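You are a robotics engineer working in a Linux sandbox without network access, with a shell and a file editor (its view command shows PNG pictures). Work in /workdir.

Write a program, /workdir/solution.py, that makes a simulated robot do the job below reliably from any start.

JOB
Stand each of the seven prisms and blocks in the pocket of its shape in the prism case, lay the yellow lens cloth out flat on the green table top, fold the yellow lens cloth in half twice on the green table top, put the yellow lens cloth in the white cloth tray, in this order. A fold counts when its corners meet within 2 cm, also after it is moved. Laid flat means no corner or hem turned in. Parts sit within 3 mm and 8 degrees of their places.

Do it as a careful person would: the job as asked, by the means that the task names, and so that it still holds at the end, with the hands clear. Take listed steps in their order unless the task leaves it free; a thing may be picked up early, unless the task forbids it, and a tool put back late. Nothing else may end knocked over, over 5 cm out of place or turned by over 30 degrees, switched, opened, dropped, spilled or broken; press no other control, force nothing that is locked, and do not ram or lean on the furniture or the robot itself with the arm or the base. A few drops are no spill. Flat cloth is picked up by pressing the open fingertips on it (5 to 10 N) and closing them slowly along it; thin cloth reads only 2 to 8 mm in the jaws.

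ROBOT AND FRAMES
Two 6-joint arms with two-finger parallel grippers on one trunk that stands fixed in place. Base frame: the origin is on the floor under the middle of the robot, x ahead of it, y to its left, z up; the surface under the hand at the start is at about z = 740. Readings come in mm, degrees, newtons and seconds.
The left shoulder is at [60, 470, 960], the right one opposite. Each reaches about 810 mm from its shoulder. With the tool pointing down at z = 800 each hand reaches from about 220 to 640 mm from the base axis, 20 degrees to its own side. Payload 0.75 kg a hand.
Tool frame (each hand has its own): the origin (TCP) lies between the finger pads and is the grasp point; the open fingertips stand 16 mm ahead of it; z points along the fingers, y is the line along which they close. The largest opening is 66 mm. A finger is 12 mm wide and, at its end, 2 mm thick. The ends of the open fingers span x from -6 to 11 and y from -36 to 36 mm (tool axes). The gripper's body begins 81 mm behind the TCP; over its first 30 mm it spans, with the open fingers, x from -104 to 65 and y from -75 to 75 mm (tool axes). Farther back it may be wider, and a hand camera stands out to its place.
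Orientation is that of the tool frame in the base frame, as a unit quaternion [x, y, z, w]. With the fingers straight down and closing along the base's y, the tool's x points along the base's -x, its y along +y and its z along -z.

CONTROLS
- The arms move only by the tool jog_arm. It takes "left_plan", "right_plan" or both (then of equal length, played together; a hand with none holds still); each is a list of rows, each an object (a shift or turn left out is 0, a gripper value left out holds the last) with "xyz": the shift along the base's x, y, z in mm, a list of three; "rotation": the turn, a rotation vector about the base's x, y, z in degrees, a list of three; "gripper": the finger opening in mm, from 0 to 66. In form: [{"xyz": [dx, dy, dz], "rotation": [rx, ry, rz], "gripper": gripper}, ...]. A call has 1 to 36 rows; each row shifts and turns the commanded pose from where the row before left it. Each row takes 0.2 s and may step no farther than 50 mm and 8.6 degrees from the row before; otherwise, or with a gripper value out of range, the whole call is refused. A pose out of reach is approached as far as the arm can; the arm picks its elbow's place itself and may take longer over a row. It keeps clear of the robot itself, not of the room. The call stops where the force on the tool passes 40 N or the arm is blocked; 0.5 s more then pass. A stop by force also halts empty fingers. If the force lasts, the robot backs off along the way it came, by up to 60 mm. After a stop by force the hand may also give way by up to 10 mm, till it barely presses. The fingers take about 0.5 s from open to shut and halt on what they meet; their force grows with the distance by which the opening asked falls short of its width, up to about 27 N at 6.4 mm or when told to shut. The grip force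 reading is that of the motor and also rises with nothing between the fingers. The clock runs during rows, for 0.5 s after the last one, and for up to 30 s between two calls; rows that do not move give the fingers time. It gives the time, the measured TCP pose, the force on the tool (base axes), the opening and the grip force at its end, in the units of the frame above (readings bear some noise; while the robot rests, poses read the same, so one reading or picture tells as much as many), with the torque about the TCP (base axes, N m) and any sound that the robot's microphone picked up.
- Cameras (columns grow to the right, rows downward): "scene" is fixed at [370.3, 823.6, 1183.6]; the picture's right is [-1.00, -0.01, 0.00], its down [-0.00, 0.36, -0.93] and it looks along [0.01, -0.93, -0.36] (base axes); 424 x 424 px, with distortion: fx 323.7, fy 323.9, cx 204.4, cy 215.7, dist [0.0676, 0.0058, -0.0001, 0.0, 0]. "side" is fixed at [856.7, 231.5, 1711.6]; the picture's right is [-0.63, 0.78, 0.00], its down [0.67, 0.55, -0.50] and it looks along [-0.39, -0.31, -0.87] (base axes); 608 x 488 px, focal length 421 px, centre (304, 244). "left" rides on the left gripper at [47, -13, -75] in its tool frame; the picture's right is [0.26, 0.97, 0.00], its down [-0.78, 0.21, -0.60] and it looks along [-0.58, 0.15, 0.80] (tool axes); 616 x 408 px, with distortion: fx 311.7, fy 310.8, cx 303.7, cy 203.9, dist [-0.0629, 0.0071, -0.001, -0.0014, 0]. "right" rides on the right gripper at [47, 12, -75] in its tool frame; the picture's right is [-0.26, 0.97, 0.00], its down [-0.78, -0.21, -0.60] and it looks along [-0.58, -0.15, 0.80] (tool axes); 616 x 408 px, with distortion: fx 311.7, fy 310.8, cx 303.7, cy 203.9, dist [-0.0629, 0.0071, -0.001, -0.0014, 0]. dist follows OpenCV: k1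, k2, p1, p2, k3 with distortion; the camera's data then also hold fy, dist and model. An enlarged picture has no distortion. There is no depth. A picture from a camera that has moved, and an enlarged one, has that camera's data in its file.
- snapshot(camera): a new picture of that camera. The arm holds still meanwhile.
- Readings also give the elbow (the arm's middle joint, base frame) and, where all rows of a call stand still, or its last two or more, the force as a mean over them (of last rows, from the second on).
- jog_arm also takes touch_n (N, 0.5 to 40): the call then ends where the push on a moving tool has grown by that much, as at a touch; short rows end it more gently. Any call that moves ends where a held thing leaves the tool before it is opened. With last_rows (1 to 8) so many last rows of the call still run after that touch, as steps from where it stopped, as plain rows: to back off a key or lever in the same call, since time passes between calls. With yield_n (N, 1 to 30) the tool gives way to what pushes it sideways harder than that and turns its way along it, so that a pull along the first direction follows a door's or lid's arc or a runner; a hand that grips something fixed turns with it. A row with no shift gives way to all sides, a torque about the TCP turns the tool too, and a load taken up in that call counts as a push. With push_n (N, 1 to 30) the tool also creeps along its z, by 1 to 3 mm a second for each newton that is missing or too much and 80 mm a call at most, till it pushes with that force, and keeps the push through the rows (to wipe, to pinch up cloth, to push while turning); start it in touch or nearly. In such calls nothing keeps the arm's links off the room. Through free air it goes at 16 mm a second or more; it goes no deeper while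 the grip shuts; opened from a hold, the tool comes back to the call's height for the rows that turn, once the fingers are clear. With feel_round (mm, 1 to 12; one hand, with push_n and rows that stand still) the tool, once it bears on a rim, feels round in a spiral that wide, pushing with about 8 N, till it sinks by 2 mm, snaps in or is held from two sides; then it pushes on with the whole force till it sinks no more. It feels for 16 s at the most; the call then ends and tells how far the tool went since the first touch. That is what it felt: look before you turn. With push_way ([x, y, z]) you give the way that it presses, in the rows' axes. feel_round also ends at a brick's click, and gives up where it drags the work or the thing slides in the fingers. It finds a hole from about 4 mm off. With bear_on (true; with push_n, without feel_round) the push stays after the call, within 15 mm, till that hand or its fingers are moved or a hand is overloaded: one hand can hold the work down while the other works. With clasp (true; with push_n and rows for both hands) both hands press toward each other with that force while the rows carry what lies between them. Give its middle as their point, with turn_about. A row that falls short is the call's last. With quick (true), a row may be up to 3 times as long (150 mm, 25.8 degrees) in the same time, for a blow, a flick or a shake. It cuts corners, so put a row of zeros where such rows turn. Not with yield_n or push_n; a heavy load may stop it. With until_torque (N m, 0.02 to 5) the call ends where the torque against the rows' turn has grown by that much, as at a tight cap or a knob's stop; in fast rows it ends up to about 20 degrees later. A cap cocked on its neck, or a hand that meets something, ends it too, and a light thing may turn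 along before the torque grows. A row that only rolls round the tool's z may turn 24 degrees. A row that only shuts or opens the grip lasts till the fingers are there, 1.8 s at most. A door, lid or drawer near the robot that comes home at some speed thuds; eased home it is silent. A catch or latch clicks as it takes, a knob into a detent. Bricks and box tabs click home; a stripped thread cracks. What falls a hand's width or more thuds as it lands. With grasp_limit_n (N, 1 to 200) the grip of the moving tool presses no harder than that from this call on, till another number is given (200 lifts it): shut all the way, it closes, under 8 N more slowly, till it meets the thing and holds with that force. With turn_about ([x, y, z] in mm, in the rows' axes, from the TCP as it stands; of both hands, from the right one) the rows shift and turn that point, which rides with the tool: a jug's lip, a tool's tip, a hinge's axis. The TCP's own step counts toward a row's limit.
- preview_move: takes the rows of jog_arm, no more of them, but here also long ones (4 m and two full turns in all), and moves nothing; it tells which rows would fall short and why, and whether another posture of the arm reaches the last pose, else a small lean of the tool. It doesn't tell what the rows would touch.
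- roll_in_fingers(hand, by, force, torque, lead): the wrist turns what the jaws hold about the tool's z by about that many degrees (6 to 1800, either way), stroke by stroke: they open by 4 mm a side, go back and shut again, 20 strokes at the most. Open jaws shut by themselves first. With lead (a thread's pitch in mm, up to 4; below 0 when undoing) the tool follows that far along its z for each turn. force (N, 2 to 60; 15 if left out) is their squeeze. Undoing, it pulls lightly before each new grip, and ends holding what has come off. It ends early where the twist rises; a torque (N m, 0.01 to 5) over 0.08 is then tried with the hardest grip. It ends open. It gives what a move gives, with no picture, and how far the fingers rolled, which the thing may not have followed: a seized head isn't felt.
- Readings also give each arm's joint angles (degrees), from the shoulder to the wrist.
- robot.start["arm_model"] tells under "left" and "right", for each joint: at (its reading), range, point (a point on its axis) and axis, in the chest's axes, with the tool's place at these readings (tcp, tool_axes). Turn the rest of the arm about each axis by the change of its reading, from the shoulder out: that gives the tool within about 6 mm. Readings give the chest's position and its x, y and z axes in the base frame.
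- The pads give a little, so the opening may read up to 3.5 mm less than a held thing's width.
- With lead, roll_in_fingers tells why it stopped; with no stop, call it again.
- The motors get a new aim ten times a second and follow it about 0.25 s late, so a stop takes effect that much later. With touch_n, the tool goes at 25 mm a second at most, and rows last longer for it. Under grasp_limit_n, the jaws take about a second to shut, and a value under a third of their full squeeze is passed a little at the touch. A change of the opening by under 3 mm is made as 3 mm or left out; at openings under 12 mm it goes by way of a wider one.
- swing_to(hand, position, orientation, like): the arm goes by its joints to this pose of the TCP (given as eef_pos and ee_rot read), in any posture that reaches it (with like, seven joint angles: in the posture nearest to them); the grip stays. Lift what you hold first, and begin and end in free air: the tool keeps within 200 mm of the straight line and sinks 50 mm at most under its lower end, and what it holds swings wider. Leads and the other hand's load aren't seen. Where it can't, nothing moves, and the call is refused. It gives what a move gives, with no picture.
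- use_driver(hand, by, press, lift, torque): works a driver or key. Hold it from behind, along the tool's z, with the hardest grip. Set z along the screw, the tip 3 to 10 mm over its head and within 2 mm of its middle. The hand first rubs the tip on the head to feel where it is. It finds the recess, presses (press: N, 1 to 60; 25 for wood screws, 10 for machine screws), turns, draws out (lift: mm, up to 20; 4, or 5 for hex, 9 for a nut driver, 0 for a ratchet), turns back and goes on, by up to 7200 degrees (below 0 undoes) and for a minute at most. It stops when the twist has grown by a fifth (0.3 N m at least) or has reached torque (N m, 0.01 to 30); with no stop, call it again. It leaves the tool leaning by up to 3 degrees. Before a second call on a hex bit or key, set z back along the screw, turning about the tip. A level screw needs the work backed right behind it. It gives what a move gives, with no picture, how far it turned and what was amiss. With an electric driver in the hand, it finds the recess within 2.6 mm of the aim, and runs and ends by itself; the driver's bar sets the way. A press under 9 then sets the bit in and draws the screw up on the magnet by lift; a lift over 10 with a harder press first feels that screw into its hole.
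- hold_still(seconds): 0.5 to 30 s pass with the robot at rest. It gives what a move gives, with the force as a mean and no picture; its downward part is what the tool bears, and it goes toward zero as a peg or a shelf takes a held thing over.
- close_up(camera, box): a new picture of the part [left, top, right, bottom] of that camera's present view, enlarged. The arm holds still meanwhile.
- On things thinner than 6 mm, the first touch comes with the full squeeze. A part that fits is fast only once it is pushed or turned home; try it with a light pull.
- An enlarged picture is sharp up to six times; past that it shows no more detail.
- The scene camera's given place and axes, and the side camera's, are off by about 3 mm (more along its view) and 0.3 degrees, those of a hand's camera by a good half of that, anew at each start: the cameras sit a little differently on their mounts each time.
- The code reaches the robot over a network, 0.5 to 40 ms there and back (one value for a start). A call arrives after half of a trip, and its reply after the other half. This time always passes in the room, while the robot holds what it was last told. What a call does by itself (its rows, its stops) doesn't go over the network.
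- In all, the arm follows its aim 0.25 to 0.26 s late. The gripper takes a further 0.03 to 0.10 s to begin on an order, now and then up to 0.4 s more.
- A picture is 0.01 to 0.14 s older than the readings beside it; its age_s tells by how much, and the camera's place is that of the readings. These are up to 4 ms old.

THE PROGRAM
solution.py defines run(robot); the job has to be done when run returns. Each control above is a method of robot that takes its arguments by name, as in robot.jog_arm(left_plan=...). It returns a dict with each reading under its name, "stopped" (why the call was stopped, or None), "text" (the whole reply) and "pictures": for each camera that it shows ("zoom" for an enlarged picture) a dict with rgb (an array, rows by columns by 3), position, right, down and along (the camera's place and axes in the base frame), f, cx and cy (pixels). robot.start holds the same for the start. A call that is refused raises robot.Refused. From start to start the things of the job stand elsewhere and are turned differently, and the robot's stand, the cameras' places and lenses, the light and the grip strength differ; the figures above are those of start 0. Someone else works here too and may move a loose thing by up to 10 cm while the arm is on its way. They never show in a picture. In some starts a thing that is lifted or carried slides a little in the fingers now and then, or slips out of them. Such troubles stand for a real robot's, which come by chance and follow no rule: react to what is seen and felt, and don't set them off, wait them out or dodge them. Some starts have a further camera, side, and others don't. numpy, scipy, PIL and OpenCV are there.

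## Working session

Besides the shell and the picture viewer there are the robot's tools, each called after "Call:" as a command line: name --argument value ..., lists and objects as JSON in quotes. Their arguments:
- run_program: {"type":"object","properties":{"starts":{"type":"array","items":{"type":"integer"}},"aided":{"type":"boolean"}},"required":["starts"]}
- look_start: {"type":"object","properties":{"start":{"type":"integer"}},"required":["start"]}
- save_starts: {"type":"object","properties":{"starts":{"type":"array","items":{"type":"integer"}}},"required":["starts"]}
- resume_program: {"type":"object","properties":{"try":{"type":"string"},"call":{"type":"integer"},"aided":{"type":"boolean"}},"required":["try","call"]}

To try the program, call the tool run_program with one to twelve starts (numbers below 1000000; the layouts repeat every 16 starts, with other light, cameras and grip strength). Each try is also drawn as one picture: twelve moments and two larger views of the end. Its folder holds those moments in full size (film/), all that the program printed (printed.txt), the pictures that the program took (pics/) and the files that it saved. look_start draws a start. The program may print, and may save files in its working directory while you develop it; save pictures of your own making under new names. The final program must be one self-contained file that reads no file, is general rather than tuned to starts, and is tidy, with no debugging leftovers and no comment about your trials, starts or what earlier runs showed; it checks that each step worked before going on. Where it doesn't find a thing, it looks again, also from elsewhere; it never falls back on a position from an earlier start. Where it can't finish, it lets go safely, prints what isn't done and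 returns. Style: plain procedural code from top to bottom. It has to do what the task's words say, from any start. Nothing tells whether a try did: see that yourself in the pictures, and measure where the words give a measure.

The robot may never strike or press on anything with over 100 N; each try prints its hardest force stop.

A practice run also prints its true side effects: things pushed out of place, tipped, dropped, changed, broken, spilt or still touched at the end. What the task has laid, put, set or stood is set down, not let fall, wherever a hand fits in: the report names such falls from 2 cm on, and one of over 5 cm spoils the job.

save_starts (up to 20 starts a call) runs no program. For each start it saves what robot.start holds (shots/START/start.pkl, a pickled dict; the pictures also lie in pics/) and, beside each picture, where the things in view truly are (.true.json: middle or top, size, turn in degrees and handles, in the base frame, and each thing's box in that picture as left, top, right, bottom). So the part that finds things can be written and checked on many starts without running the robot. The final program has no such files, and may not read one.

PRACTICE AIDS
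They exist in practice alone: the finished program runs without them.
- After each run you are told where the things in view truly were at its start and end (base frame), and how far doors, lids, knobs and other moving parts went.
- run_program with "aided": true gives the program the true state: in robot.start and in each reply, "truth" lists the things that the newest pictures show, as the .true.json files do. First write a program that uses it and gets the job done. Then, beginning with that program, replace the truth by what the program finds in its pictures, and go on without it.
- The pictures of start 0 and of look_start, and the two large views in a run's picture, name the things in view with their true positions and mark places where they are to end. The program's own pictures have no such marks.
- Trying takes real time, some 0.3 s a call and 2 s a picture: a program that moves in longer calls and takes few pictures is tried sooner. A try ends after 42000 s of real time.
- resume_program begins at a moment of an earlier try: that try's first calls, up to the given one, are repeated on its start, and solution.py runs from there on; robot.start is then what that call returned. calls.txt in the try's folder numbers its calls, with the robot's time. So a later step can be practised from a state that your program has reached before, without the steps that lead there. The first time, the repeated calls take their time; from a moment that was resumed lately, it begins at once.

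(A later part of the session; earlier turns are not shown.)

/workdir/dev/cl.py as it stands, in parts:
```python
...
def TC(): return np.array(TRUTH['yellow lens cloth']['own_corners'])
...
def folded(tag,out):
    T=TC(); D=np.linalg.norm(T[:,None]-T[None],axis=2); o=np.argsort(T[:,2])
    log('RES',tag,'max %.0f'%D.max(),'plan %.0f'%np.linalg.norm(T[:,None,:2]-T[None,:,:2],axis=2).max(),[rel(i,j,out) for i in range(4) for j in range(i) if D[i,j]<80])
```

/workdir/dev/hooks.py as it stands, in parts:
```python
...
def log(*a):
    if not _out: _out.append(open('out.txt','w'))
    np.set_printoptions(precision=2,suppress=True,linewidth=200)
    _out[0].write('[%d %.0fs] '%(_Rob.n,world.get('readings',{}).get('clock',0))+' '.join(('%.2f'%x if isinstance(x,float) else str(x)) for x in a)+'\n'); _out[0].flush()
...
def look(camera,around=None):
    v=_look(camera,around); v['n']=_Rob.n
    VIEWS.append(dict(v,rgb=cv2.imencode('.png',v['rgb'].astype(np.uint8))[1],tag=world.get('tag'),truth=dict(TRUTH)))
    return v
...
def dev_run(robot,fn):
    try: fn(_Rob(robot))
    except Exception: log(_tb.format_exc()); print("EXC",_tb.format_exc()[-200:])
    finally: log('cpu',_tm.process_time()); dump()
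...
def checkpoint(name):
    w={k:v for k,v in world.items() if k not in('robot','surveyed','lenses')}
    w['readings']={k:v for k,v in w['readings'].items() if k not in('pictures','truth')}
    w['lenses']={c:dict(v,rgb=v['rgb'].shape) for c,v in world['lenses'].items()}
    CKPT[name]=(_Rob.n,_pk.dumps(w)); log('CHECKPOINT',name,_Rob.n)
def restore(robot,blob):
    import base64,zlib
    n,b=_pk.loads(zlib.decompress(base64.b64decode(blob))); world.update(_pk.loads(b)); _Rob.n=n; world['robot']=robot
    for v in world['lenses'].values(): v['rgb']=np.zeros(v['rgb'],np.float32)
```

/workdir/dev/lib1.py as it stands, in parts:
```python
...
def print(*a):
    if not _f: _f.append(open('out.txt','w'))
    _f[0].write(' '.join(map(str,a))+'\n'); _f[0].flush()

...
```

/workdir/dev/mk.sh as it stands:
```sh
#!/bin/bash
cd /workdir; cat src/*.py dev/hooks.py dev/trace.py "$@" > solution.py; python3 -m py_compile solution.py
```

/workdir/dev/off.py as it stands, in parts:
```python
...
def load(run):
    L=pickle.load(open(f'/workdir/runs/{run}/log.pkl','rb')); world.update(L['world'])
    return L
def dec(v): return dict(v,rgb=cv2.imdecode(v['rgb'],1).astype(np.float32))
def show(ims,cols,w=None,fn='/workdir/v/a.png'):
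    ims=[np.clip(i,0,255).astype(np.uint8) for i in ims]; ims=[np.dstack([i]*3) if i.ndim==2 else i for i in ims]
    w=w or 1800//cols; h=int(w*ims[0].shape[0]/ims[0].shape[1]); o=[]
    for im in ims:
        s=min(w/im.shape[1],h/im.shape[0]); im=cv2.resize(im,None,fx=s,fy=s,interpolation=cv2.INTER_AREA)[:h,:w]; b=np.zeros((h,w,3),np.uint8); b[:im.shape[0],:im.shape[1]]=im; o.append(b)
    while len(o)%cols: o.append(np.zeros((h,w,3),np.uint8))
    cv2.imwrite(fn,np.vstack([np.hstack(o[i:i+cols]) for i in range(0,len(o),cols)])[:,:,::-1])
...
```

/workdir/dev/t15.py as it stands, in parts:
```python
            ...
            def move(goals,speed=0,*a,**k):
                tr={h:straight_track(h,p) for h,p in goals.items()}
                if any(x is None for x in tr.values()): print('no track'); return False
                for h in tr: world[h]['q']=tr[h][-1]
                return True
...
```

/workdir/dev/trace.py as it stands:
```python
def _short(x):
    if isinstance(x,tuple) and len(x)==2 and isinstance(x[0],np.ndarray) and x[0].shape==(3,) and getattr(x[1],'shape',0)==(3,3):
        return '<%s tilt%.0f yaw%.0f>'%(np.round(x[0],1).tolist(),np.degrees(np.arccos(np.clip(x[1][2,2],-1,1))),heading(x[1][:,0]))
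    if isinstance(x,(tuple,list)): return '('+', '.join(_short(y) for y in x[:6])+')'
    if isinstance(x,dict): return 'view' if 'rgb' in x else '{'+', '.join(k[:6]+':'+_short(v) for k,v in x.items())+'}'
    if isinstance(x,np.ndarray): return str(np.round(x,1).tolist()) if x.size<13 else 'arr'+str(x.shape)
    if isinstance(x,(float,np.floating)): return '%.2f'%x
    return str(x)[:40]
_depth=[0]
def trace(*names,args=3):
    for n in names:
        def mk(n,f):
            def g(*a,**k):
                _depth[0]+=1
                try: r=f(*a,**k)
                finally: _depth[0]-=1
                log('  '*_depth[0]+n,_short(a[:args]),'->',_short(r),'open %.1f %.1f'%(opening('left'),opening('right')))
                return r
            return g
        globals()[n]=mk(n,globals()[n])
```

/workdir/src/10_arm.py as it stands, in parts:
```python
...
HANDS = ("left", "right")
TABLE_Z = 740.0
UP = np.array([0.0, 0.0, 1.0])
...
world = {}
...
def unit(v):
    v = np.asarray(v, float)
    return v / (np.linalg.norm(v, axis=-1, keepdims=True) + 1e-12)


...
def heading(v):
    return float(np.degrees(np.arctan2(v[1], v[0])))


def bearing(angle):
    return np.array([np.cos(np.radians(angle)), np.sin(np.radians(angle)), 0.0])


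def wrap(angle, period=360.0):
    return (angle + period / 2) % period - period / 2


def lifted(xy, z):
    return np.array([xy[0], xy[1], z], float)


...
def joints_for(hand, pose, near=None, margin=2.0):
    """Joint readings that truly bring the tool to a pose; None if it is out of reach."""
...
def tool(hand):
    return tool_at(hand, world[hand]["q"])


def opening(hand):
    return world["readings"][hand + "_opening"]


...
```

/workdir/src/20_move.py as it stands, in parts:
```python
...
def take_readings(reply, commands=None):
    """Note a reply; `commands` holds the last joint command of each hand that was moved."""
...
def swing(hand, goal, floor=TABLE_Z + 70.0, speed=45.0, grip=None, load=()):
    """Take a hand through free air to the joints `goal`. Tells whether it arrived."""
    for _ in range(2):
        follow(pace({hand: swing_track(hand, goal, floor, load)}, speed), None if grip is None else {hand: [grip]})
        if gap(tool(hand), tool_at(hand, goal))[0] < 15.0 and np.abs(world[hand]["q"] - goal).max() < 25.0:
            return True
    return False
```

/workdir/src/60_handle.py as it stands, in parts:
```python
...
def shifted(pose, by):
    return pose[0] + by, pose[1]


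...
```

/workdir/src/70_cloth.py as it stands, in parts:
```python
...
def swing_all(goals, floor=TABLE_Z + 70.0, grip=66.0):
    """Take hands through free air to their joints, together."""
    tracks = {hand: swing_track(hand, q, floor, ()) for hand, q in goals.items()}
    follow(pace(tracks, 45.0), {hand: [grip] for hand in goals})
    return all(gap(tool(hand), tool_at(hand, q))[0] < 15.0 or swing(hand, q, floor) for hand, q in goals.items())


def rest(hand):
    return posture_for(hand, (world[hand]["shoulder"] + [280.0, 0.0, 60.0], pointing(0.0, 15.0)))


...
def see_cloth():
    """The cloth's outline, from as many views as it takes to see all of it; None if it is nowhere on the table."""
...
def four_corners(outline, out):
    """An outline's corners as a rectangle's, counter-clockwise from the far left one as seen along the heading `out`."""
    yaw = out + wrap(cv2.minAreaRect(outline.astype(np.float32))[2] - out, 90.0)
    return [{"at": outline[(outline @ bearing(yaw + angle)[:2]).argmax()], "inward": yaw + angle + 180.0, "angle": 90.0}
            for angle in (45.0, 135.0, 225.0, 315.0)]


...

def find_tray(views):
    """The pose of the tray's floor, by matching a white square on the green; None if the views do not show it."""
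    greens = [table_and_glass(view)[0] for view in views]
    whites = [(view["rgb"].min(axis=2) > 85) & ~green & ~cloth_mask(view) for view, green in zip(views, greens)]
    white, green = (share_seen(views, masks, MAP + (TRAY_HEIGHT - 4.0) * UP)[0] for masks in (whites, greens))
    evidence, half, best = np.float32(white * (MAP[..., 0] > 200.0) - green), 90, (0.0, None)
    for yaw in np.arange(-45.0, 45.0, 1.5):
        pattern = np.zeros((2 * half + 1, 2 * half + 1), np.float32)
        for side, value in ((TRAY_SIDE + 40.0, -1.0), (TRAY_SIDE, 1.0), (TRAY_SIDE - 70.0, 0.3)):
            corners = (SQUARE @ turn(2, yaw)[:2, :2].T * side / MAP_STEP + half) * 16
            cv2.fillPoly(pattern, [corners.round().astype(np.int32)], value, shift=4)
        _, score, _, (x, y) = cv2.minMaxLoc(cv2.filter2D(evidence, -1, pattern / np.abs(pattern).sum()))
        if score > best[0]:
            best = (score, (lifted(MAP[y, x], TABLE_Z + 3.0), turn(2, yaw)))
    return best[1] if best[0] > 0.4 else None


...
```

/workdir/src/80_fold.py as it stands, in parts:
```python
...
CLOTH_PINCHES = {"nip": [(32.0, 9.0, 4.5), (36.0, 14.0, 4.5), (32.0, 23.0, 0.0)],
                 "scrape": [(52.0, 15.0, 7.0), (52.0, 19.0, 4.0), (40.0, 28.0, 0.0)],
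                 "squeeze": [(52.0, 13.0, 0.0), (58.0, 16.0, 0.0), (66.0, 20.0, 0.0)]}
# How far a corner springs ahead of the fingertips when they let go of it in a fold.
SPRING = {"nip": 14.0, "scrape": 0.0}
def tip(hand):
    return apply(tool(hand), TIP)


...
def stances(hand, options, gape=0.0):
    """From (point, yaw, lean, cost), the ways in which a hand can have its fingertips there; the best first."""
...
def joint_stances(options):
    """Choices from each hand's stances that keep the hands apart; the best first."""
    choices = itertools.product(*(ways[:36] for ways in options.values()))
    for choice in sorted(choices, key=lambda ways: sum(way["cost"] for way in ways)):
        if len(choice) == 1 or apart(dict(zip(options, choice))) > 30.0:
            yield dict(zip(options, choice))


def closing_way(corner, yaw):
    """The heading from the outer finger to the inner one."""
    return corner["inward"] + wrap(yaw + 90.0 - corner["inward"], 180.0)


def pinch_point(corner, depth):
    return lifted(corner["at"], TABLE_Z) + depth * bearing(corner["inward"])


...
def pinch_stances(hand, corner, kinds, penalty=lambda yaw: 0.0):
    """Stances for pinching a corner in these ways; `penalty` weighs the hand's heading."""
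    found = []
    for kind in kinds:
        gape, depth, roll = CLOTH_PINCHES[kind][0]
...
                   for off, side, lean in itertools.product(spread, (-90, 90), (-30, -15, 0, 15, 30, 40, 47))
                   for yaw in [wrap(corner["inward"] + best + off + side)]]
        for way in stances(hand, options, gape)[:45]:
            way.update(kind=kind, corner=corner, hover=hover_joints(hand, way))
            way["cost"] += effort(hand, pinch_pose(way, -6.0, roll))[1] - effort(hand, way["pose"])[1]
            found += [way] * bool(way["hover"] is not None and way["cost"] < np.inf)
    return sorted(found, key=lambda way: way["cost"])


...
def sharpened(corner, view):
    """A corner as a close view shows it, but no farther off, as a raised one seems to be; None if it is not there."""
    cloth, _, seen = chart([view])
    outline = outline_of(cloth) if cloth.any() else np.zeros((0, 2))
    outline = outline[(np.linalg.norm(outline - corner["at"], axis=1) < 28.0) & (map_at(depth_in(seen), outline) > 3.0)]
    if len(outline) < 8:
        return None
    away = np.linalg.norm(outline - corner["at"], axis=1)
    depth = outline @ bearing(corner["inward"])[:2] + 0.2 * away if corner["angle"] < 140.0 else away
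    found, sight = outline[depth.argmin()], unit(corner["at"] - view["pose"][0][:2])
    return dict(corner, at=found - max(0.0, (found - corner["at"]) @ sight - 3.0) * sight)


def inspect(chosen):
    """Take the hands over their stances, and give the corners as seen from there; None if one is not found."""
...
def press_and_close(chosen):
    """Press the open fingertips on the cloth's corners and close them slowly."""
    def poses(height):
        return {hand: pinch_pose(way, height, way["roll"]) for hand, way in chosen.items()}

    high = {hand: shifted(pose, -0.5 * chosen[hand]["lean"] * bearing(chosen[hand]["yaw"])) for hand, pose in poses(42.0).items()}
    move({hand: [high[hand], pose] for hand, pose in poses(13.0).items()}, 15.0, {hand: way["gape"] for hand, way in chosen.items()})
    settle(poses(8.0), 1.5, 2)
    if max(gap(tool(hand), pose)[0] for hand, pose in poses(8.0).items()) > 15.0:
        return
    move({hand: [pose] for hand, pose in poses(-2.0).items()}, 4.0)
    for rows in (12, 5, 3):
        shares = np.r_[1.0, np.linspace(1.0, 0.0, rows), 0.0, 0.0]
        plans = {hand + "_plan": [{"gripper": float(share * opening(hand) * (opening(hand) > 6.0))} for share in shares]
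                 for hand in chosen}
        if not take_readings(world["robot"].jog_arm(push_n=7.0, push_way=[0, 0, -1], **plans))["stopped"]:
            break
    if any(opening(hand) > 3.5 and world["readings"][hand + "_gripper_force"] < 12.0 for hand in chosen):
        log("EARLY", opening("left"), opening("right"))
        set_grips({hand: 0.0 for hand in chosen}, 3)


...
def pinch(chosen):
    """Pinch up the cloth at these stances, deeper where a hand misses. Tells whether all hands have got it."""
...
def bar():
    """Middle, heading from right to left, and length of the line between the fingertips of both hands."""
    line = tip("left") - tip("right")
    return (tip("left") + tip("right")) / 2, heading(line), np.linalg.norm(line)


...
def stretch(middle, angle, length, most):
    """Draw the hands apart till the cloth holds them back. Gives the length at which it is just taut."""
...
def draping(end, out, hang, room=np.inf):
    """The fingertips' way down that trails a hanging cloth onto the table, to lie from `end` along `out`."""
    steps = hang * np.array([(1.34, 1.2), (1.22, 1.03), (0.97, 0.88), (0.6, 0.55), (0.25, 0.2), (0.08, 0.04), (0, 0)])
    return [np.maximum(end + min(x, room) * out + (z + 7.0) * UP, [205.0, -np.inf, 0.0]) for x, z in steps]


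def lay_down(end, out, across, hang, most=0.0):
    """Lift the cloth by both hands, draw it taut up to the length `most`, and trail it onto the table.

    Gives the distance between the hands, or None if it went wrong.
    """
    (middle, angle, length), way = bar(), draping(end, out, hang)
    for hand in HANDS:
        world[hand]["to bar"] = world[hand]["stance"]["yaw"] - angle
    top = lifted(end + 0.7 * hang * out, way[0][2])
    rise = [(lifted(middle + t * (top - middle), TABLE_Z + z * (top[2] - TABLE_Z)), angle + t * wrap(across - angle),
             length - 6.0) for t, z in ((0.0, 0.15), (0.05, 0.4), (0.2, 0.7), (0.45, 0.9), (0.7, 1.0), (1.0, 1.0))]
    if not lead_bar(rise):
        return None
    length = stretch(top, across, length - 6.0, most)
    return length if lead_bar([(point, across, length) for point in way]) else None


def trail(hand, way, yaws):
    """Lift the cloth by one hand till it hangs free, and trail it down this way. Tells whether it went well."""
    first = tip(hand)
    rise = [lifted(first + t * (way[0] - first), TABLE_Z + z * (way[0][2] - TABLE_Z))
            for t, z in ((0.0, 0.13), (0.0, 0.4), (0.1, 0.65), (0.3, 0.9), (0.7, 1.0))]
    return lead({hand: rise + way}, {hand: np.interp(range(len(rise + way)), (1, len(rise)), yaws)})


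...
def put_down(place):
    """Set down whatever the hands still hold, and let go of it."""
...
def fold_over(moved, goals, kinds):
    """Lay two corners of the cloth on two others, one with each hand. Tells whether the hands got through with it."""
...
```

View /workdir/v/a.png

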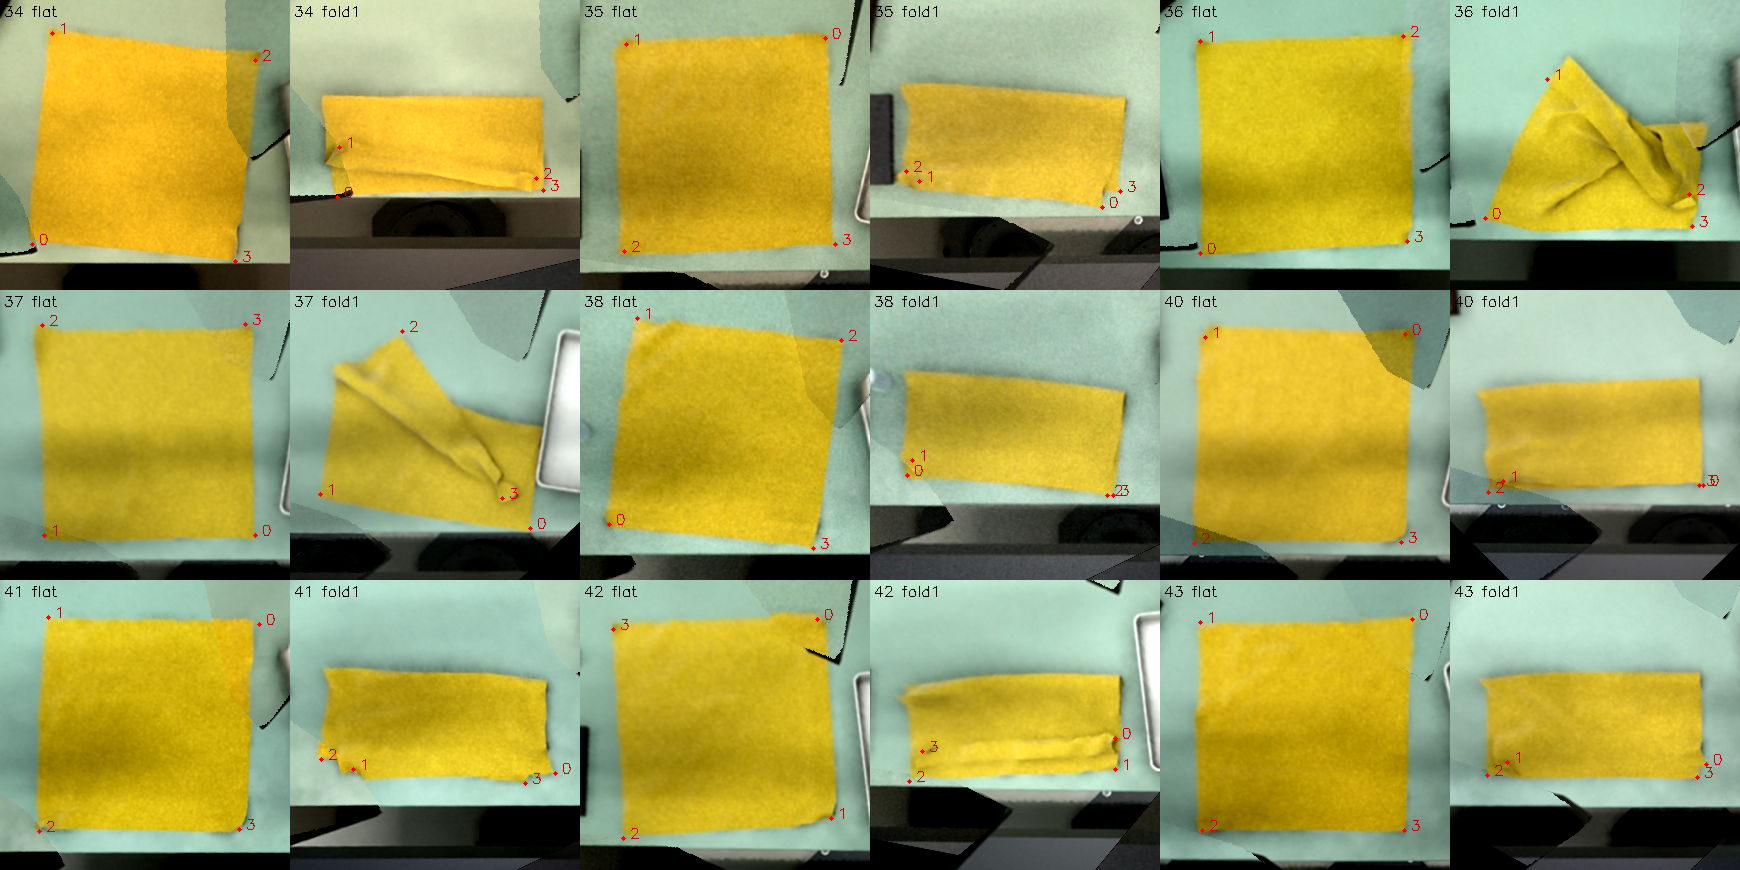

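```bash
cd /workdir && python3 - <<'E'
p='src/80_fold.py'; s=open(p).read()
s=s.replace('''                 "squeeze": [(52.0, 13.0, 0.0), (58.0, 16.0, 0.0), (66.0, 20.0, 0.0)]}''','''                 "pleat": [(44.0, 13.0, 0.0), (50.0, 16.0, 0.0), (56.0, 20.0, 0.0)]}''')
s=s.replace('''        best, spread = (0.0, range(-45, 46, 15)) if kind != "squeeze" else (90.0, range(-20, 21, 10))
        options = [(pinch_point(corner, depth), yaw, lean, (0.1 if kind != "squeeze" else 0.4) * abs(off) + penalty(yaw))
                   for off, side, lean in itertools.product(spread, (-90, 90), (-30, -15, 0, 15, 30, 40, 47))
                   for yaw in [wrap(corner["inward"] + best + off + side)]]''','''        spread = [90] if kind == "pleat" else [0] if corner.get("square") else range(-45, 46, 15)
        options = [(pinch_point(corner, depth), yaw, lean, 0.1 * abs(off) + penalty(yaw))
                   for off, side, lean in itertools.product(spread, (-90, 90), (-30, -15, 0, 15, 30, 40, 47))
                   for yaw in [wrap(corner["inward"] + off + side)]]''')
s=s.replace('def lay_down(end, out, across, hang, most=0.0):','def lay_down(end, out, across, hang, most=0.0, slack=6.0):')
s=s.replace('             length - 6.0) for t, z','             length - slack) for t, z').replace('stretch(top, across, length - 6.0, most)','stretch(top, across, length - slack, most)')
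s=s.replace('''    found, sight = outline[depth.argmin()], unit(corner["at"] - view["pose"][0][:2])
''','''    found, sight = outline[depth.argmin()], unit(corner["at"] - view["pose"][0][:2])
    if corner.get("square"):
        inward = bearing(corner["inward"])[:2]
        return dict(corner, at=corner["at"] + np.clip((found - corner["at"]) @ inward, -4.0, 4.0) * inward)
''')
open(p,'w').write(s)
p='src/70_cloth.py'; s=open(p).read()
s=s.replace('''def find_tray(views):''','''def quadrangle(outline, out):
    """Where straight lines along an outline's four sides meet, counter-clockwise from the far left as seen along `out`."""
    ends, lines = np.array([corner["at"] for corner in four_corners(outline, out)]), []
    for first, last in zip(ends, np.roll(ends, -1, axis=0)):
        length, along = np.linalg.norm(last - first), unit(last - first)
        x, y = ((outline - (first + last) / 2) @ [along, [-along[1], along[0]]] @ np.diag([1.0, 1.0]) if False else
                ((outline - (first + last) / 2) @ np.array([along, [-along[1], along[0]]]).T)).T
        own = (np.abs(x) < 0.5 * length - 14.0) & (np.abs(y) < 35.0)
        dx, dy, *point = cv2.fitLine((outline[own] if own.sum() > 5 else np.array([first, last])).astype(np.float32),
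                                     cv2.DIST_HUBER, 1.5, 0.01, 0.01).ravel()
        lines.append([-dy, dx, dy * point[0] - dx * point[1]])
    meetings = np.cross(np.roll(lines, 1, axis=0), lines)
    return meetings[:, :2] / (meetings[:, 2:] + 1e-9)


def on_side(quad, side, share=0.5):
    """A spot on the left, near, right or far side (0 to 3) of a quadrangle, described like a corner."""
    first, last = quad[side], quad[(side + 1) % 4]
    return {"at": first + share * (last - first), "inward": heading(last - first) + 90.0, "angle": 180.0, "square": True}


def find_tray(views):''')
s=s.replace('''        x, y = ((outline - (first + last) / 2) @ [along, [-along[1], along[0]]] @ np.diag([1.0, 1.0]) if False else
                ((outline - (first + last) / 2) @ np.array([along, [-along[1], along[0]]]).T)).T
''','''        x, y = np.array([along, [-along[1], along[0]]]) @ (outline - (first + last) / 2).T
''')
open(p,'w').write(s)
E
cat > dev/mid.py <<'E'
def probe(tag,cams=('scene',)):
    world['tag']=tag
    for c in cams: look(c)
    world['tag']=None
    log('  probe',tag,TC().astype(int).tolist(),{h[0]:(tip(h).round().astype(int).tolist(),opening(h)) for h in HANDS})
def take(spots,kinds):
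    options={h:pinch_stances(h,spots[h],[kinds[h]]) for h in spots}
    chosen=next(joint_stances(options),None)
    if chosen is None: log('no stances',{h:len(o) for h,o in options.items()}); return False
    for h in HANDS:
        if h not in spots: swing(h,rest(h))
    return pinch(chosen)
def sides(q): return np.linalg.norm(np.roll(q,-1,axis=0)-q,axis=1).round()
def finish(tag,out,middle):
    put_down(world['place']); world['cloth']=middle; o=see_cloth(); q=quadrangle(o,out); log('QUAD',sides(q)); folded(tag,out); checkpoint(tag); return q
def fold1(q,slack=1.):
    place=world['place']; ex=place[1][:,0]; out=heading(ex)
    r=take(dict(left=on_side(q,0),right=on_side(q,2)),dict(left='pleat',right='pleat')); probe('pinched',HANDS)
    r=r and lay_down(place[0]-55*ex,ex,out+90,145.,0.,slack)
    return finish('fold1',out,place[0])
def fold2(q,slack=1.,kind='scrape'):
    place=world['place']; ey=place[1][:,1]; out=heading(place[1][:,0])
    r=take(dict(left=on_side(q,1),right=on_side(q,3)),dict(left=kind,right=kind)); probe('pinched',HANDS)
    mid=lifted(q.mean(0),TABLE_Z)
    r=r and lay_down(mid+70*ey,-ey,out+180,145.,0.,slack)
    return finish('fold2',out,mid)
E
cat > dev/e41.py <<'E'
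def main(robot):
    restore(robot,BLOBS[min(BLOBS,key=lambda k:np.abs(np.array(k)-KEY(robot.start)).sum())])
    out=heading(world['place'][1][:,0]); q=quadrangle(see_cloth(),out); log('QUAD',sides(q))
    q=fold1(q); q=fold2(q)
def run(robot): dev_run(robot,main)
E
cat > dev/blobs.py <<'E'
# blobs.py ckpt run... : several checkpoints, told apart by clock and pose
import sys,pickle,zlib,base64
B={}
for r in sys.argv[2:]:
    c=pickle.load(open(f'/workdir/runs/{r}/log.pkl','rb'))['ckpt'][sys.argv[1]]; w=pickle.loads(c[1])['readings']
    B[tuple(map(float,list(w['left_eef_pos'])+list(w['right_eef_pos'])))]=base64.b64encode(zlib.compress(pickle.dumps(c))).decode(); print(r,'call',c[0])
open('/workdir/dev/_blob.py','w').write('BLOBS=%r\n'%B+'''
def resume(robot):
    s=robot.start
    if 'left_eef_pos' not in s: s=robot.hold_still(seconds=0.5)
    key=np.r_[s['left_eef_pos'],s['right_eef_pos']]
    restore(robot,BLOBS[min(BLOBS,key=lambda k:np.abs(np.array(k)-key).sum())])
''')
E
sed -i 's/^    restore(robot,BLOBS.*/    resume(robot)/' dev/e41.py
python3 dev/blobs.py flat 042_start{35,36,37,40,41,43}; dev/mk.sh dev/_blob.py dev/cl.py dev/mid.py dev/e41.py
```

```text
042_start35 call 118
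042_start36 call 115
042_start37 call 86
042_start40 call 112
042_start41 call 121
042_start43 call 113
```

Call:
resume_program --try "042_start37" --call 86 --aided true

```text
start 37: the program ran to its end; ended at 246 s after 44 calls; force stops 0; side effects: optics tray was pushed out of place; picture: runs/043_start37/film.png
truly, at the start (base frame, mm): prism case middle [575.0, 342.0, 749.0], turned 96.0 degrees; triangular prism middle [302.0, 299.0, 761.0], turned -60.0 degrees; half round block middle [307.0, 475.0, 761.0], turned -98.0 degrees; right angle prism middle [348.0, 543.0, 758.0], turned 105.0 degrees; oblong block middle [300.0, 366.0, 761.0], turned -161.0 degrees; round rod lens middle [375.0, 251.0, 753.0], turned -180.0 degrees; splitter cube middle [413.0, 430.0, 758.0], turned -81.0 degrees; trapezoid prism middle [366.0, 344.0, 761.0], turned -5.0 degrees; yellow lens cloth middle [595.0, -212.0, 760.0], its own corners [[570.0, -127.0, 741.0], [598.0, -208.0, 740.0], [661.0, -331.0, 741.0], [571.0, -242.0, 765.0]], 19% lying open; green table top top [635.0, 350.0, 740.0], turned -90.0 degrees; white cloth tray inside top [394.0, -195.0, 743.0], turned -98.0 degrees; black pad middle [335.0, 400.0, 743.0], turned -90.0 degrees; white cloth tray middle [394.0, -195.0, 752.0], turned -98.0 degrees
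truly, at the end (base frame, mm): prism case middle [575.0, 342.0, 749.0], turned 96.0 degrees; triangular prism middle [302.0, 299.0, 761.0], turned -60.0 degrees; half round block middle [307.0, 475.0, 761.0], turned -98.0 degrees; right angle prism middle [348.0, 543.0, 758.0], turned 105.0 degrees; oblong block middle [300.0, 366.0, 761.0], turned -161.0 degrees; round rod lens middle [375.0, 251.0, 753.0], turned -180.0 degrees; splitter cube middle [413.0, 430.0, 758.0], turned -81.0 degrees; trapezoid prism middle [366.0, 344.0, 761.0], turned -5.0 degrees; yellow lens cloth middle [338.0, -62.0, 750.0], its own corners [[441.0, -155.0, 756.0], [385.0, 18.0, 741.0], [361.0, 62.0, 741.0], [433.0, -119.0, 745.0]], 28% lying open; green table top top [635.0, 350.0, 740.0], turned -90.0 degrees; white cloth tray inside top [376.0, -301.0, 743.0], turned -99.0 degrees; white cloth tray middle [376.0, -301.0, 752.0], turned -99.0 degrees
```

Call:
resume_program --try "042_start43" --call 113 --aided true

```text
start 43: the program ran to its end; ended at 263 s after 41 calls; force stops 0; side effects: optics tray was pushed out of place; picture: runs/044_start43/film.png
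truly, at the start (base frame, mm): prism case middle [568.0, 323.0, 749.0], turned -115.0 degrees; triangular prism middle [319.0, 260.0, 757.0], turned 97.0 degrees; half round block middle [307.0, 475.0, 761.0], turned -98.0 degrees; right angle prism middle [367.0, 510.0, 761.0], turned 63.0 degrees; oblong block middle [303.0, 395.0, 761.0], turned -10.0 degrees; round rod lens middle [379.0, 250.0, 753.0], turned 177.0 degrees; splitter cube middle [365.0, 428.0, 761.0], turned -70.0 degrees; trapezoid prism middle [415.0, 336.0, 755.0], turned 85.0 degrees; yellow lens cloth middle [562.0, -284.0, 757.0], its own corners [[526.0, -193.0, 741.0], [595.0, -265.0, 741.0], [653.0, -408.0, 741.0], [544.0, -254.0, 787.0]], 21% lying open; green table top top [635.0, 350.0, 740.0], turned -90.0 degrees; white cloth tray inside top [387.0, -244.0, 743.0], turned -76.0 degrees; white cloth tray middle [387.0, -244.0, 752.0], turned -76.0 degrees; black pad middle [335.0, 400.0, 743.0], turned -90.0 degrees
truly, at the end (base frame, mm): prism case middle [568.0, 323.0, 749.0], turned -115.0 degrees; triangular prism middle [319.0, 260.0, 757.0], turned 97.0 degrees; half round block middle [307.0, 475.0, 761.0], turned -98.0 degrees; right angle prism middle [367.0, 510.0, 761.0], turned 63.0 degrees; oblong block middle [303.0, 395.0, 761.0], turned -10.0 degrees; round rod lens middle [368.0, 251.0, 753.0], turned -5.0 degrees; splitter cube middle [365.0, 428.0, 761.0], turned -70.0 degrees; trapezoid prism middle [415.0, 336.0, 755.0], turned 85.0 degrees; yellow lens cloth middle [363.0, -1.0, 748.0], its own corners [[446.0, -95.0, 745.0], [464.0, -16.0, 746.0], [270.0, -75.0, 741.0], [346.0, -122.0, 741.0]], 37% lying open; green table top top [635.0, 350.0,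 740.0], turned -90.0 degrees; white cloth tray inside top [411.0, -336.0, 743.0], turned -77.0 degrees
```

```bash
cd /workdir; ls -d runs/04[3-9]*
```

```text
runs/043_start37
runs/044_start43
```

```bash
cd /workdir; for r in 043_start37 044_start43; do ls -l --time-style=full-iso runs/$r/out.txt | cut -c30-; grep -vE "inspect|CHECK|stretch" runs/$r/out.txt | cut -c1-230 | sed -E 's/\.0+\b//g'; done; H=190 python3 dev/top2.py 4 400 fold1,fold2 043_start37 044_start43
```

```text
 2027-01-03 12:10:42.307800814 +0000 runs/043_start37/out.txt
[89 164s] SEE area 0.91 [288. 284. 289. 291.] 6.32 ([[254, -148, 741], [255, 143, 741], [544, 146, 754], [546, -133, 751]], 0.97, 754)
[89 164s] QUAD [288. 282. 284. 291.]
[97 178s] PINCH l pleat 13 off -90 lean 15 ang 180 k1 d134 z0 new open 1.90
[97 178s] PINCH r pleat 13 off -90 lean 0 ang 180 k0 d139 z0 new open 1.90
[97 178s] pinch () -> True open 1.9 1.9
[99 178s]   probe pinched [[278, -152, 741], [273, 143, 741], [532, 153, 744], [536, -135, 751]] {'l': ([397, 121, 743], 1.9), 'r': ([398, -128, 739], 1.9)}
[101 186s] lay_down () -> 247.88 open 1.9 1.9
[103 186s]  HELD {'l': ([347, 123, 746], 1.9, []), 'r': ([346, -122, 749], 1.9, [])}
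[108 193s] SEE area 0.44 [124. 283. 129. 284.] 12.48 ([[452, -133, 741], [460, 155, 741], [473, 160, 742], [487, -125, 748]], 0.49, 767)
[108 193s] QUAD [136. 288. 140. 293.]
[108 193s] RES fold1 max 294 plan 294 ['2/1: +13 +5 +1', '3/0: +35 +8 +7']
[116 212s] PINCH l scrape 15 off 0 lean 30 ang 180 k0 d183 z0 new open 3.40
[116 212s] PINCH r scrape 15 off 0 lean 47 ang 180 k1 d139 z0 new open 2.10
[116 212s] pinch () -> True open 3.4 2.1
[118 212s]   probe pinched [[455, -132, 741], [459, 155, 741], [469, 159, 741], [489, -122, 747]] {'l': ([348, -4, 745], 3.4), 'r': ([465, 26, 745], 2.1)}
[119 212s] STOPPED jog_arm stopped in row 6 (right hand): the held thing left the tool; the commanded pose is now the measured one
[119 214s] lay_down () -> None open 1.9 0.8
[124 235s] trail () -> True open 1.9 65.7
[125 235s]  HELD {'l': ([263, -101, 749], 1.9, [])}
[130 246s] SEE area 0.24 [148.  80. 179. 232.] 21.41 ([[441, -155, 756], [385, 18, 741], [361, 62, 741], [433, -119, 745]], 0.28, 771)
[130 246s] QUAD [154.  78. 160. 224.]
[130 246s] RES fold2 max 232 plan 231 ['2/1: -24 +44 +0', '3/0: -8 +36 -11']
[130 246s] cpu 5.01
 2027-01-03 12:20:26.923818889 +0000 runs/044_start43/out.txt
[116 200s] SEE area 0.90 [272. 277. 289. 288.] 8.48 ([[558, -167, 748], [554, 125, 741], [267, 123, 748], [267, -156, 745]], 0.98, 749)
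[116 200s] QUAD [279. 286. 289. 286.]
[124 216s] PINCH l pleat 13 off -90 lean 15 ang 180 k1 d142 z0 new open 2.10
[124 216s] PINCH r pleat 13 off -90 lean 0 ang 180 k3 d145 z4 used open 2.10
[124 216s] pinch () -> True open 2.1 2.1
[126 216s]   probe pinched [[549, -165, 744], [535, 129, 741], [315, 136, 744], [289, -153, 745]] {'l': ([411, 108, 743], 2.1), 'r': ([415, -151, 741], 2.1)}
[128 224s] lay_down () -> 258.28 open 2.1 2.1
[130 224s]  HELD {'l': ([348, 109, 752], 2.1, []), 'r': ([347, -148, 750], 2.1, [])}
[135 231s] SEE area 0.44 [120. 285. 138. 288.] 9.94 ([[483, -159, 746], [465, 132, 741], [441, 144, 741], [476, -148, 741]], 0.49, 763)
[135 231s] QUAD [137. 289. 138. 300.]
[135 231s] RES fold1 max 306 plan 306 ['2/1: -24 +12 +0', '3/0: -7 +11 -5']
[142 240s] STOPPED jog_arm stopped in row 11 (right hand): the held thing left the tool; the commanded pose is now the measured one
[143 247s] PINCH l scrape 15 off 0 lean 30 ang 180 k2 d191 z0 used open 1.70
[143 247s] PINCH r scrape 15 off 0 lean 40 ang 180 k1 d139 z0 new open 3.60
[143 247s] pinch () -> True open 1.7 3.6
[145 247s]   probe pinched [[494, -151, 746], [469, 133, 741], [444, 145, 741], [486, -140, 741]] {'l': ([356, -26, 746], 1.7), 'r': ([468, 3, 747], 3.6)}
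[147 255s] lay_down () -> 115.01 open 1.7 1.7
[149 255s]  HELD {'l': ([344, 54, 752], 1.7, []), 'r': ([462, 57, 749], 1.7, [])}
[154 263s] SEE area 0.33 [133. 166. 183. 169.] 39.54 ([[446, -95, 745], [464, -16, 746], [270, -75, 741], [346, -122, 741]], 0.37, 773)
[154 263s] QUAD [139. 201. 208. 176.]
[154 263s] RES fold2 max 203 plan 203 []
[154 263s] cpu 5.32
```

View /workdir/v/a.png

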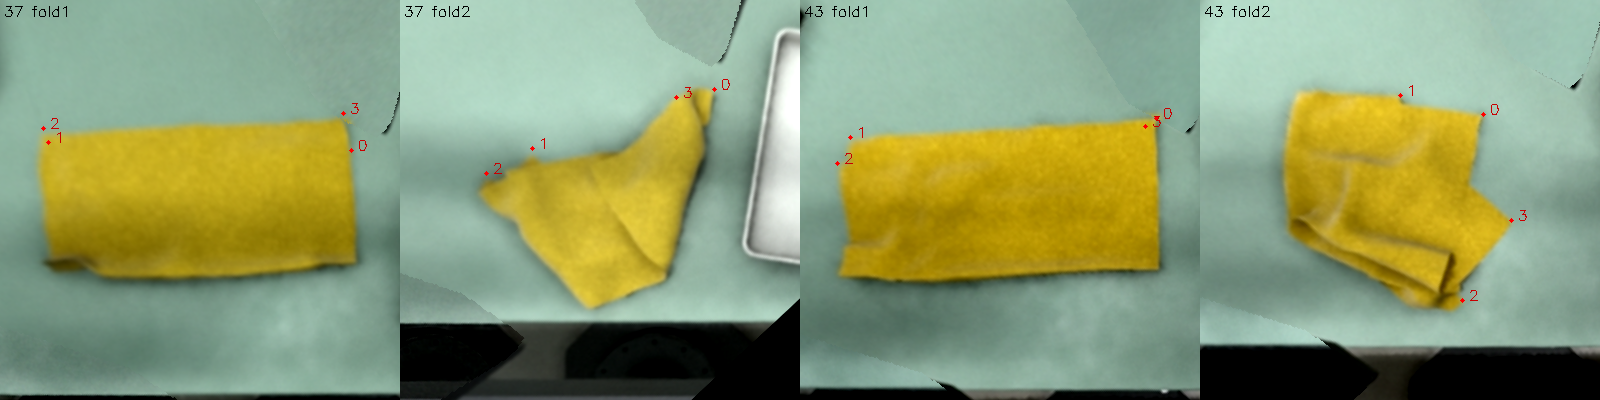

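```bash
cd /workdir && python3 - <<'E'
exec(open('/workdir/dev/off.py').read())
ims=[]
for r in ['043_start37','044_start43']:
    L=load(r); ims+=[dec(v)['rgb'] for v in L['views'] if v['tag']=='pinched']
show(ims,4,460)
E
```

```text
(no output)
```

View /workdir/v/a.png

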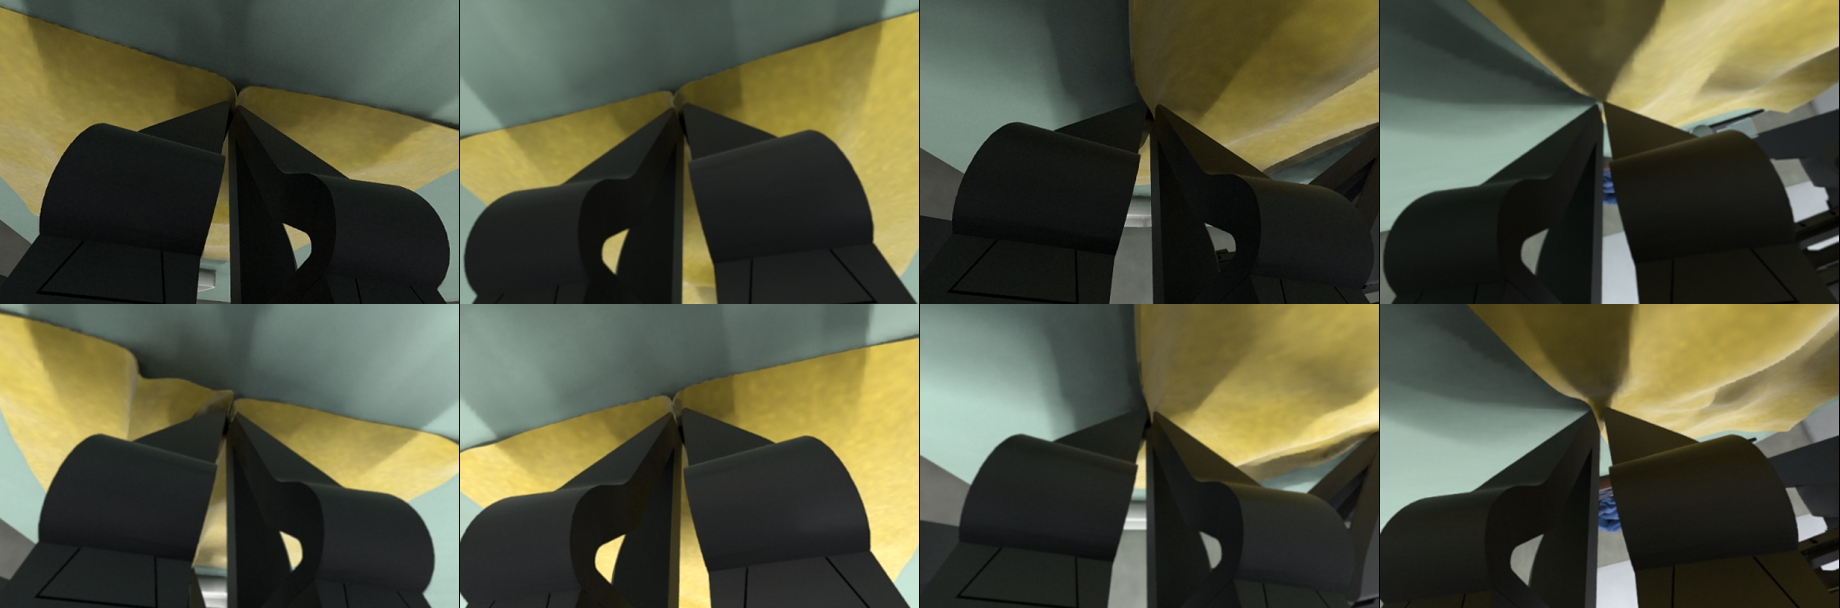

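```bash
cd /workdir && python3 - <<'E'
p='src/80_fold.py'; s=open(p).read()
a=s.index('    for rows in (12, 5, 3):'); b=s.index('    if any(opening(hand) > 3.5')
s=s[:a]+'''    for _ in range(5):
        plans, rows = {}, int(max(opening(hand) for hand in chosen) / 4.0) + 1
        for hand, way in chosen.items():
            left = opening(hand) * (opening(hand) > 6.0)
            step = (way["kind"] != "pleat") * left / rows / 2 * bearing(closing_way(way["corner"], way["yaw"]))
            plans[hand + "_plan"] = [{"gripper": left}] + [{"gripper": float(gape), "xyz": step.tolist()}
                                                           for gape in np.linspace(left, 0.0, rows + 1)[1:]] + [{}, {}]
        reply = take_readings(world["robot"].jog_arm(push_n=7.0, push_way=[0, 0, -1], **plans))
        if not reply["stopped"] and all(opening(hand) < 6.0 or reply[hand + "_gripper_force"] > 12.0 for hand in chosen):
            break
'''+s[b:]
s=s.replace('''                 "pleat":''','''                 "spine": [(50.0, 13.0, 2.0), (56.0, 18.0, 2.0), (60.0, 24.0, 0.0)],
                 "pleat":''')
s=s.replace('"scrape": [(52.0, 15.0, 7.0), (52.0, 19.0, 4.0), (40.0, 28.0, 0.0)]','"scrape": [(42.0, 11.0, 6.0), (50.0, 15.0, 5.0), (52.0, 19.0, 4.0)]')
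s+='''

def drag(strokes):
    """Press shut fingers on the cloth's top layer and slide it; `strokes` holds each hand's point and shift."""
    options = {hand: stances(hand, [(point, heading(point - world[hand]["shoulder"]) + off, lean, 0.1 * abs(off))
                                    for off in (-40, -20, 0, 20, 40) for lean in (0, 15, 30, 40)])
               for hand, (point, _) in strokes.items()}
    chosen = next(joint_stances(options), None)
    if chosen is None:
        return False
    def poses(height):
        return {hand: shifted(way["pose"], height * UP) for hand, way in chosen.items()}
    swing_all({hand: joints_for(hand, pose, chosen[hand]["q"], 0.5) for hand, pose in poses(45.0).items()}, TABLE_Z + 45.0, 0.0)
    move({hand: [pose] for hand, pose in poses(10.0).items()}, 10.0)
    move({hand: [pose] for hand, pose in poses(1.0).items()}, 4.0)
    goals = {hand: tip(hand) + shift for hand, (_, shift) in strokes.items()}
    for _ in range(3):
        lacks = {hand: lifted(goal - tip(hand), 0.0) for hand, goal in goals.items()}
        log("  lack", {h: v.round(1).tolist() for h, v in lacks.items()}, [tip(h)[2].round(1) for h in lacks], [world["readings"][h + "_force"] for h in lacks])
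        if max(np.linalg.norm(lack) for lack in lacks.values()) < 2.0:
            break
        plans = {hand + "_plan": [{}] + [{"xyz": (lack / 6).tolist()}] * 6 for hand, lack in lacks.items()}
        take_readings(world["robot"].jog_arm(push_n=3.0, push_way=[0, 0, -1], **plans))
    move({hand: [shifted(tool(hand), 40.0 * UP)] for hand in strokes}, 10.0)
    return True
'''
open(p,'w').write(s)
E
cat >> dev/mid.py <<'E'
def pairs_by_end(along):
    T=TC(); o=np.argsort(T[:,:2]@along[:2]); return [tuple(o[2:]),tuple(o[:2])]
def true_drag(hands,along,out,top,short=0.):
    """hands[0] at the +along end. top: ids of the top layer's corners"""
    T=TC(); q=quadrangle(world['outline'],0.); gauge=lifted(q.mean(0),0)*0; st={}
    for h,pr,sg in zip(hands,pairs_by_end(along),(1,-1)):
        t=[k for k in pr if k in top][0]; b=[k for k in pr if k not in top][0]
        d=lifted(T[b]-T[t],0)-short*out; st[h]=(lifted(T[t]-sg*35*along-(25 if d@out>0 else 80)*out,TABLE_Z),d)
    log('strokes',_short(st)); drag(st)
_sc2=see_cloth
def see_cloth():
    world['outline']=_sc2(); return world['outline']
def spine_carry(hands,side,end,out,tag):
    q=quadrangle(world['outline'],0.)
    if len(hands)==1: spots={hands[0]:on_side(q,side)}
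    else: spots={h:on_side(q,side,s) for h,s in zip(hands,(.13,.87))}
    if not take(spots,{h:'spine' for h in hands}): return finish(tag,0.,world['cloth'])
    probe('pinched',hands); folded('pinched',0.)
    if len(hands)==2:
        (m,a,l)=bar(); r=lay_down(end,out,a+wrap(heading(out)-spots[hands[0]]['inward']),120.,0.,1.)
    else:
        h=hands[0]; y=world[h]['stance']['yaw']; r=trail(h,draping(end,out,120.),[y,y+wrap(heading(out)-spots[h]['inward'])])
    return finish(tag,0.,end+60*out)
E
cat > dev/e42.py <<'E'
def main(robot):
    resume(robot); place=world['place']; ex,ey=place[1][:,0],place[1][:,1]
    out=heading(ex); q=quadrangle(see_cloth(),out); log('QUAD',sides(q)); T=TC()
    top=list(np.argsort(T[:,1])[:2])
    # fold 1 by the near and far middles; the hands end at the right, the right half on top
    r=take(dict(left=on_side(q,1),right=on_side(q,3)),dict(left='pleat',right='pleat')); probe('pinched',HANDS)
    end=np.array([425.,-95,740]); r=r and lay_down(end,ey,out+180,140.,0.,1.)
    q=finish('fold1',out,end+70*ey)
    true_drag(('right','left'),ex,ey,top); q=finish('drag',out,end+70*ey)
    C=[dict(at=p,inward=out+a,angle=90.) for p,a in zip(q,(225,315,45,135))]
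    SPRING['scrape']=8.
    r=fold_over(dict(left=C[1],right=C[2]),dict(left=C[0],right=C[3]),dict(left='scrape',right='scrape')); q=finish('fold2',out,end+70*ey+70*ex)
    spine_carry(['right'],1,np.array([400.,-60,740]),ex,'carry1')
    spine_carry(['left','right'],1,np.array([400.,-20,740]),ex,'carry2')
    spine_carry(['right'],1,np.array([400.,-60,740]),ex,'carry3')
def run(robot): dev_run(robot,main)
E
dev/mk.sh dev/_blob.py dev/cl.py dev/mid.py dev/e42.py
```

```text
(no output)
```

Call:
resume_program --try "042_start37" --call 86 --aided true

```text
start 37: the program ran to its end; ended at 304 s after 88 calls; force stops 0; side effects: optics tray was pushed out of place; picture: runs/045_start37/film.png
truly, at the start (base frame, mm): prism case middle [575.0, 342.0, 749.0], turned 96.0 degrees; triangular prism middle [302.0, 299.0, 761.0], turned -60.0 degrees; half round block middle [307.0, 475.0, 761.0], turned -98.0 degrees; right angle prism middle [348.0, 543.0, 758.0], turned 105.0 degrees; oblong block middle [300.0, 366.0, 761.0], turned -161.0 degrees; round rod lens middle [375.0, 251.0, 753.0], turned -180.0 degrees; splitter cube middle [413.0, 430.0, 758.0], turned -81.0 degrees; trapezoid prism middle [366.0, 344.0, 761.0], turned -5.0 degrees; yellow lens cloth middle [595.0, -212.0, 760.0], its own corners [[570.0, -127.0, 741.0], [598.0, -208.0, 740.0], [661.0, -331.0, 741.0], [571.0, -242.0, 765.0]], 19% lying open; green table top top [635.0, 350.0, 740.0], turned -90.0 degrees; white cloth tray inside top [394.0, -195.0, 743.0], turned -98.0 degrees; black pad middle [335.0, 400.0, 743.0], turned -90.0 degrees; white cloth tray middle [394.0, -195.0, 752.0], turned -98.0 degrees
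truly, at the end (base frame, mm): prism case middle [575.0, 342.0, 749.0], turned 96.0 degrees; triangular prism middle [302.0, 299.0, 761.0], turned -60.0 degrees; half round block middle [307.0, 475.0, 761.0], turned -98.0 degrees; right angle prism middle [348.0, 543.0, 758.0], turned 105.0 degrees; oblong block middle [300.0, 366.0, 761.0], turned -161.0 degrees; round rod lens middle [375.0, 251.0, 753.0], turned -180.0 degrees; splitter cube middle [413.0, 430.0, 758.0], turned -81.0 degrees; trapezoid prism middle [366.0, 344.0, 761.0], turned -5.0 degrees; yellow lens cloth middle [459.0, -87.0, 754.0], its own corners [[513.0, -191.0, 766.0], [441.0, 9.0, 750.0], [522.0, -38.0, 748.0], [537.0, -142.0, 746.0]], 25% lying open; green table top top [635.0, 350.0, 740.0], turned -90.0 degrees; white cloth tray inside top [376.0, -301.0, 743.0], turned -99.0 degrees; white cloth tray middle [376.0, -301.0, 752.0], turned -99.0 degrees
```

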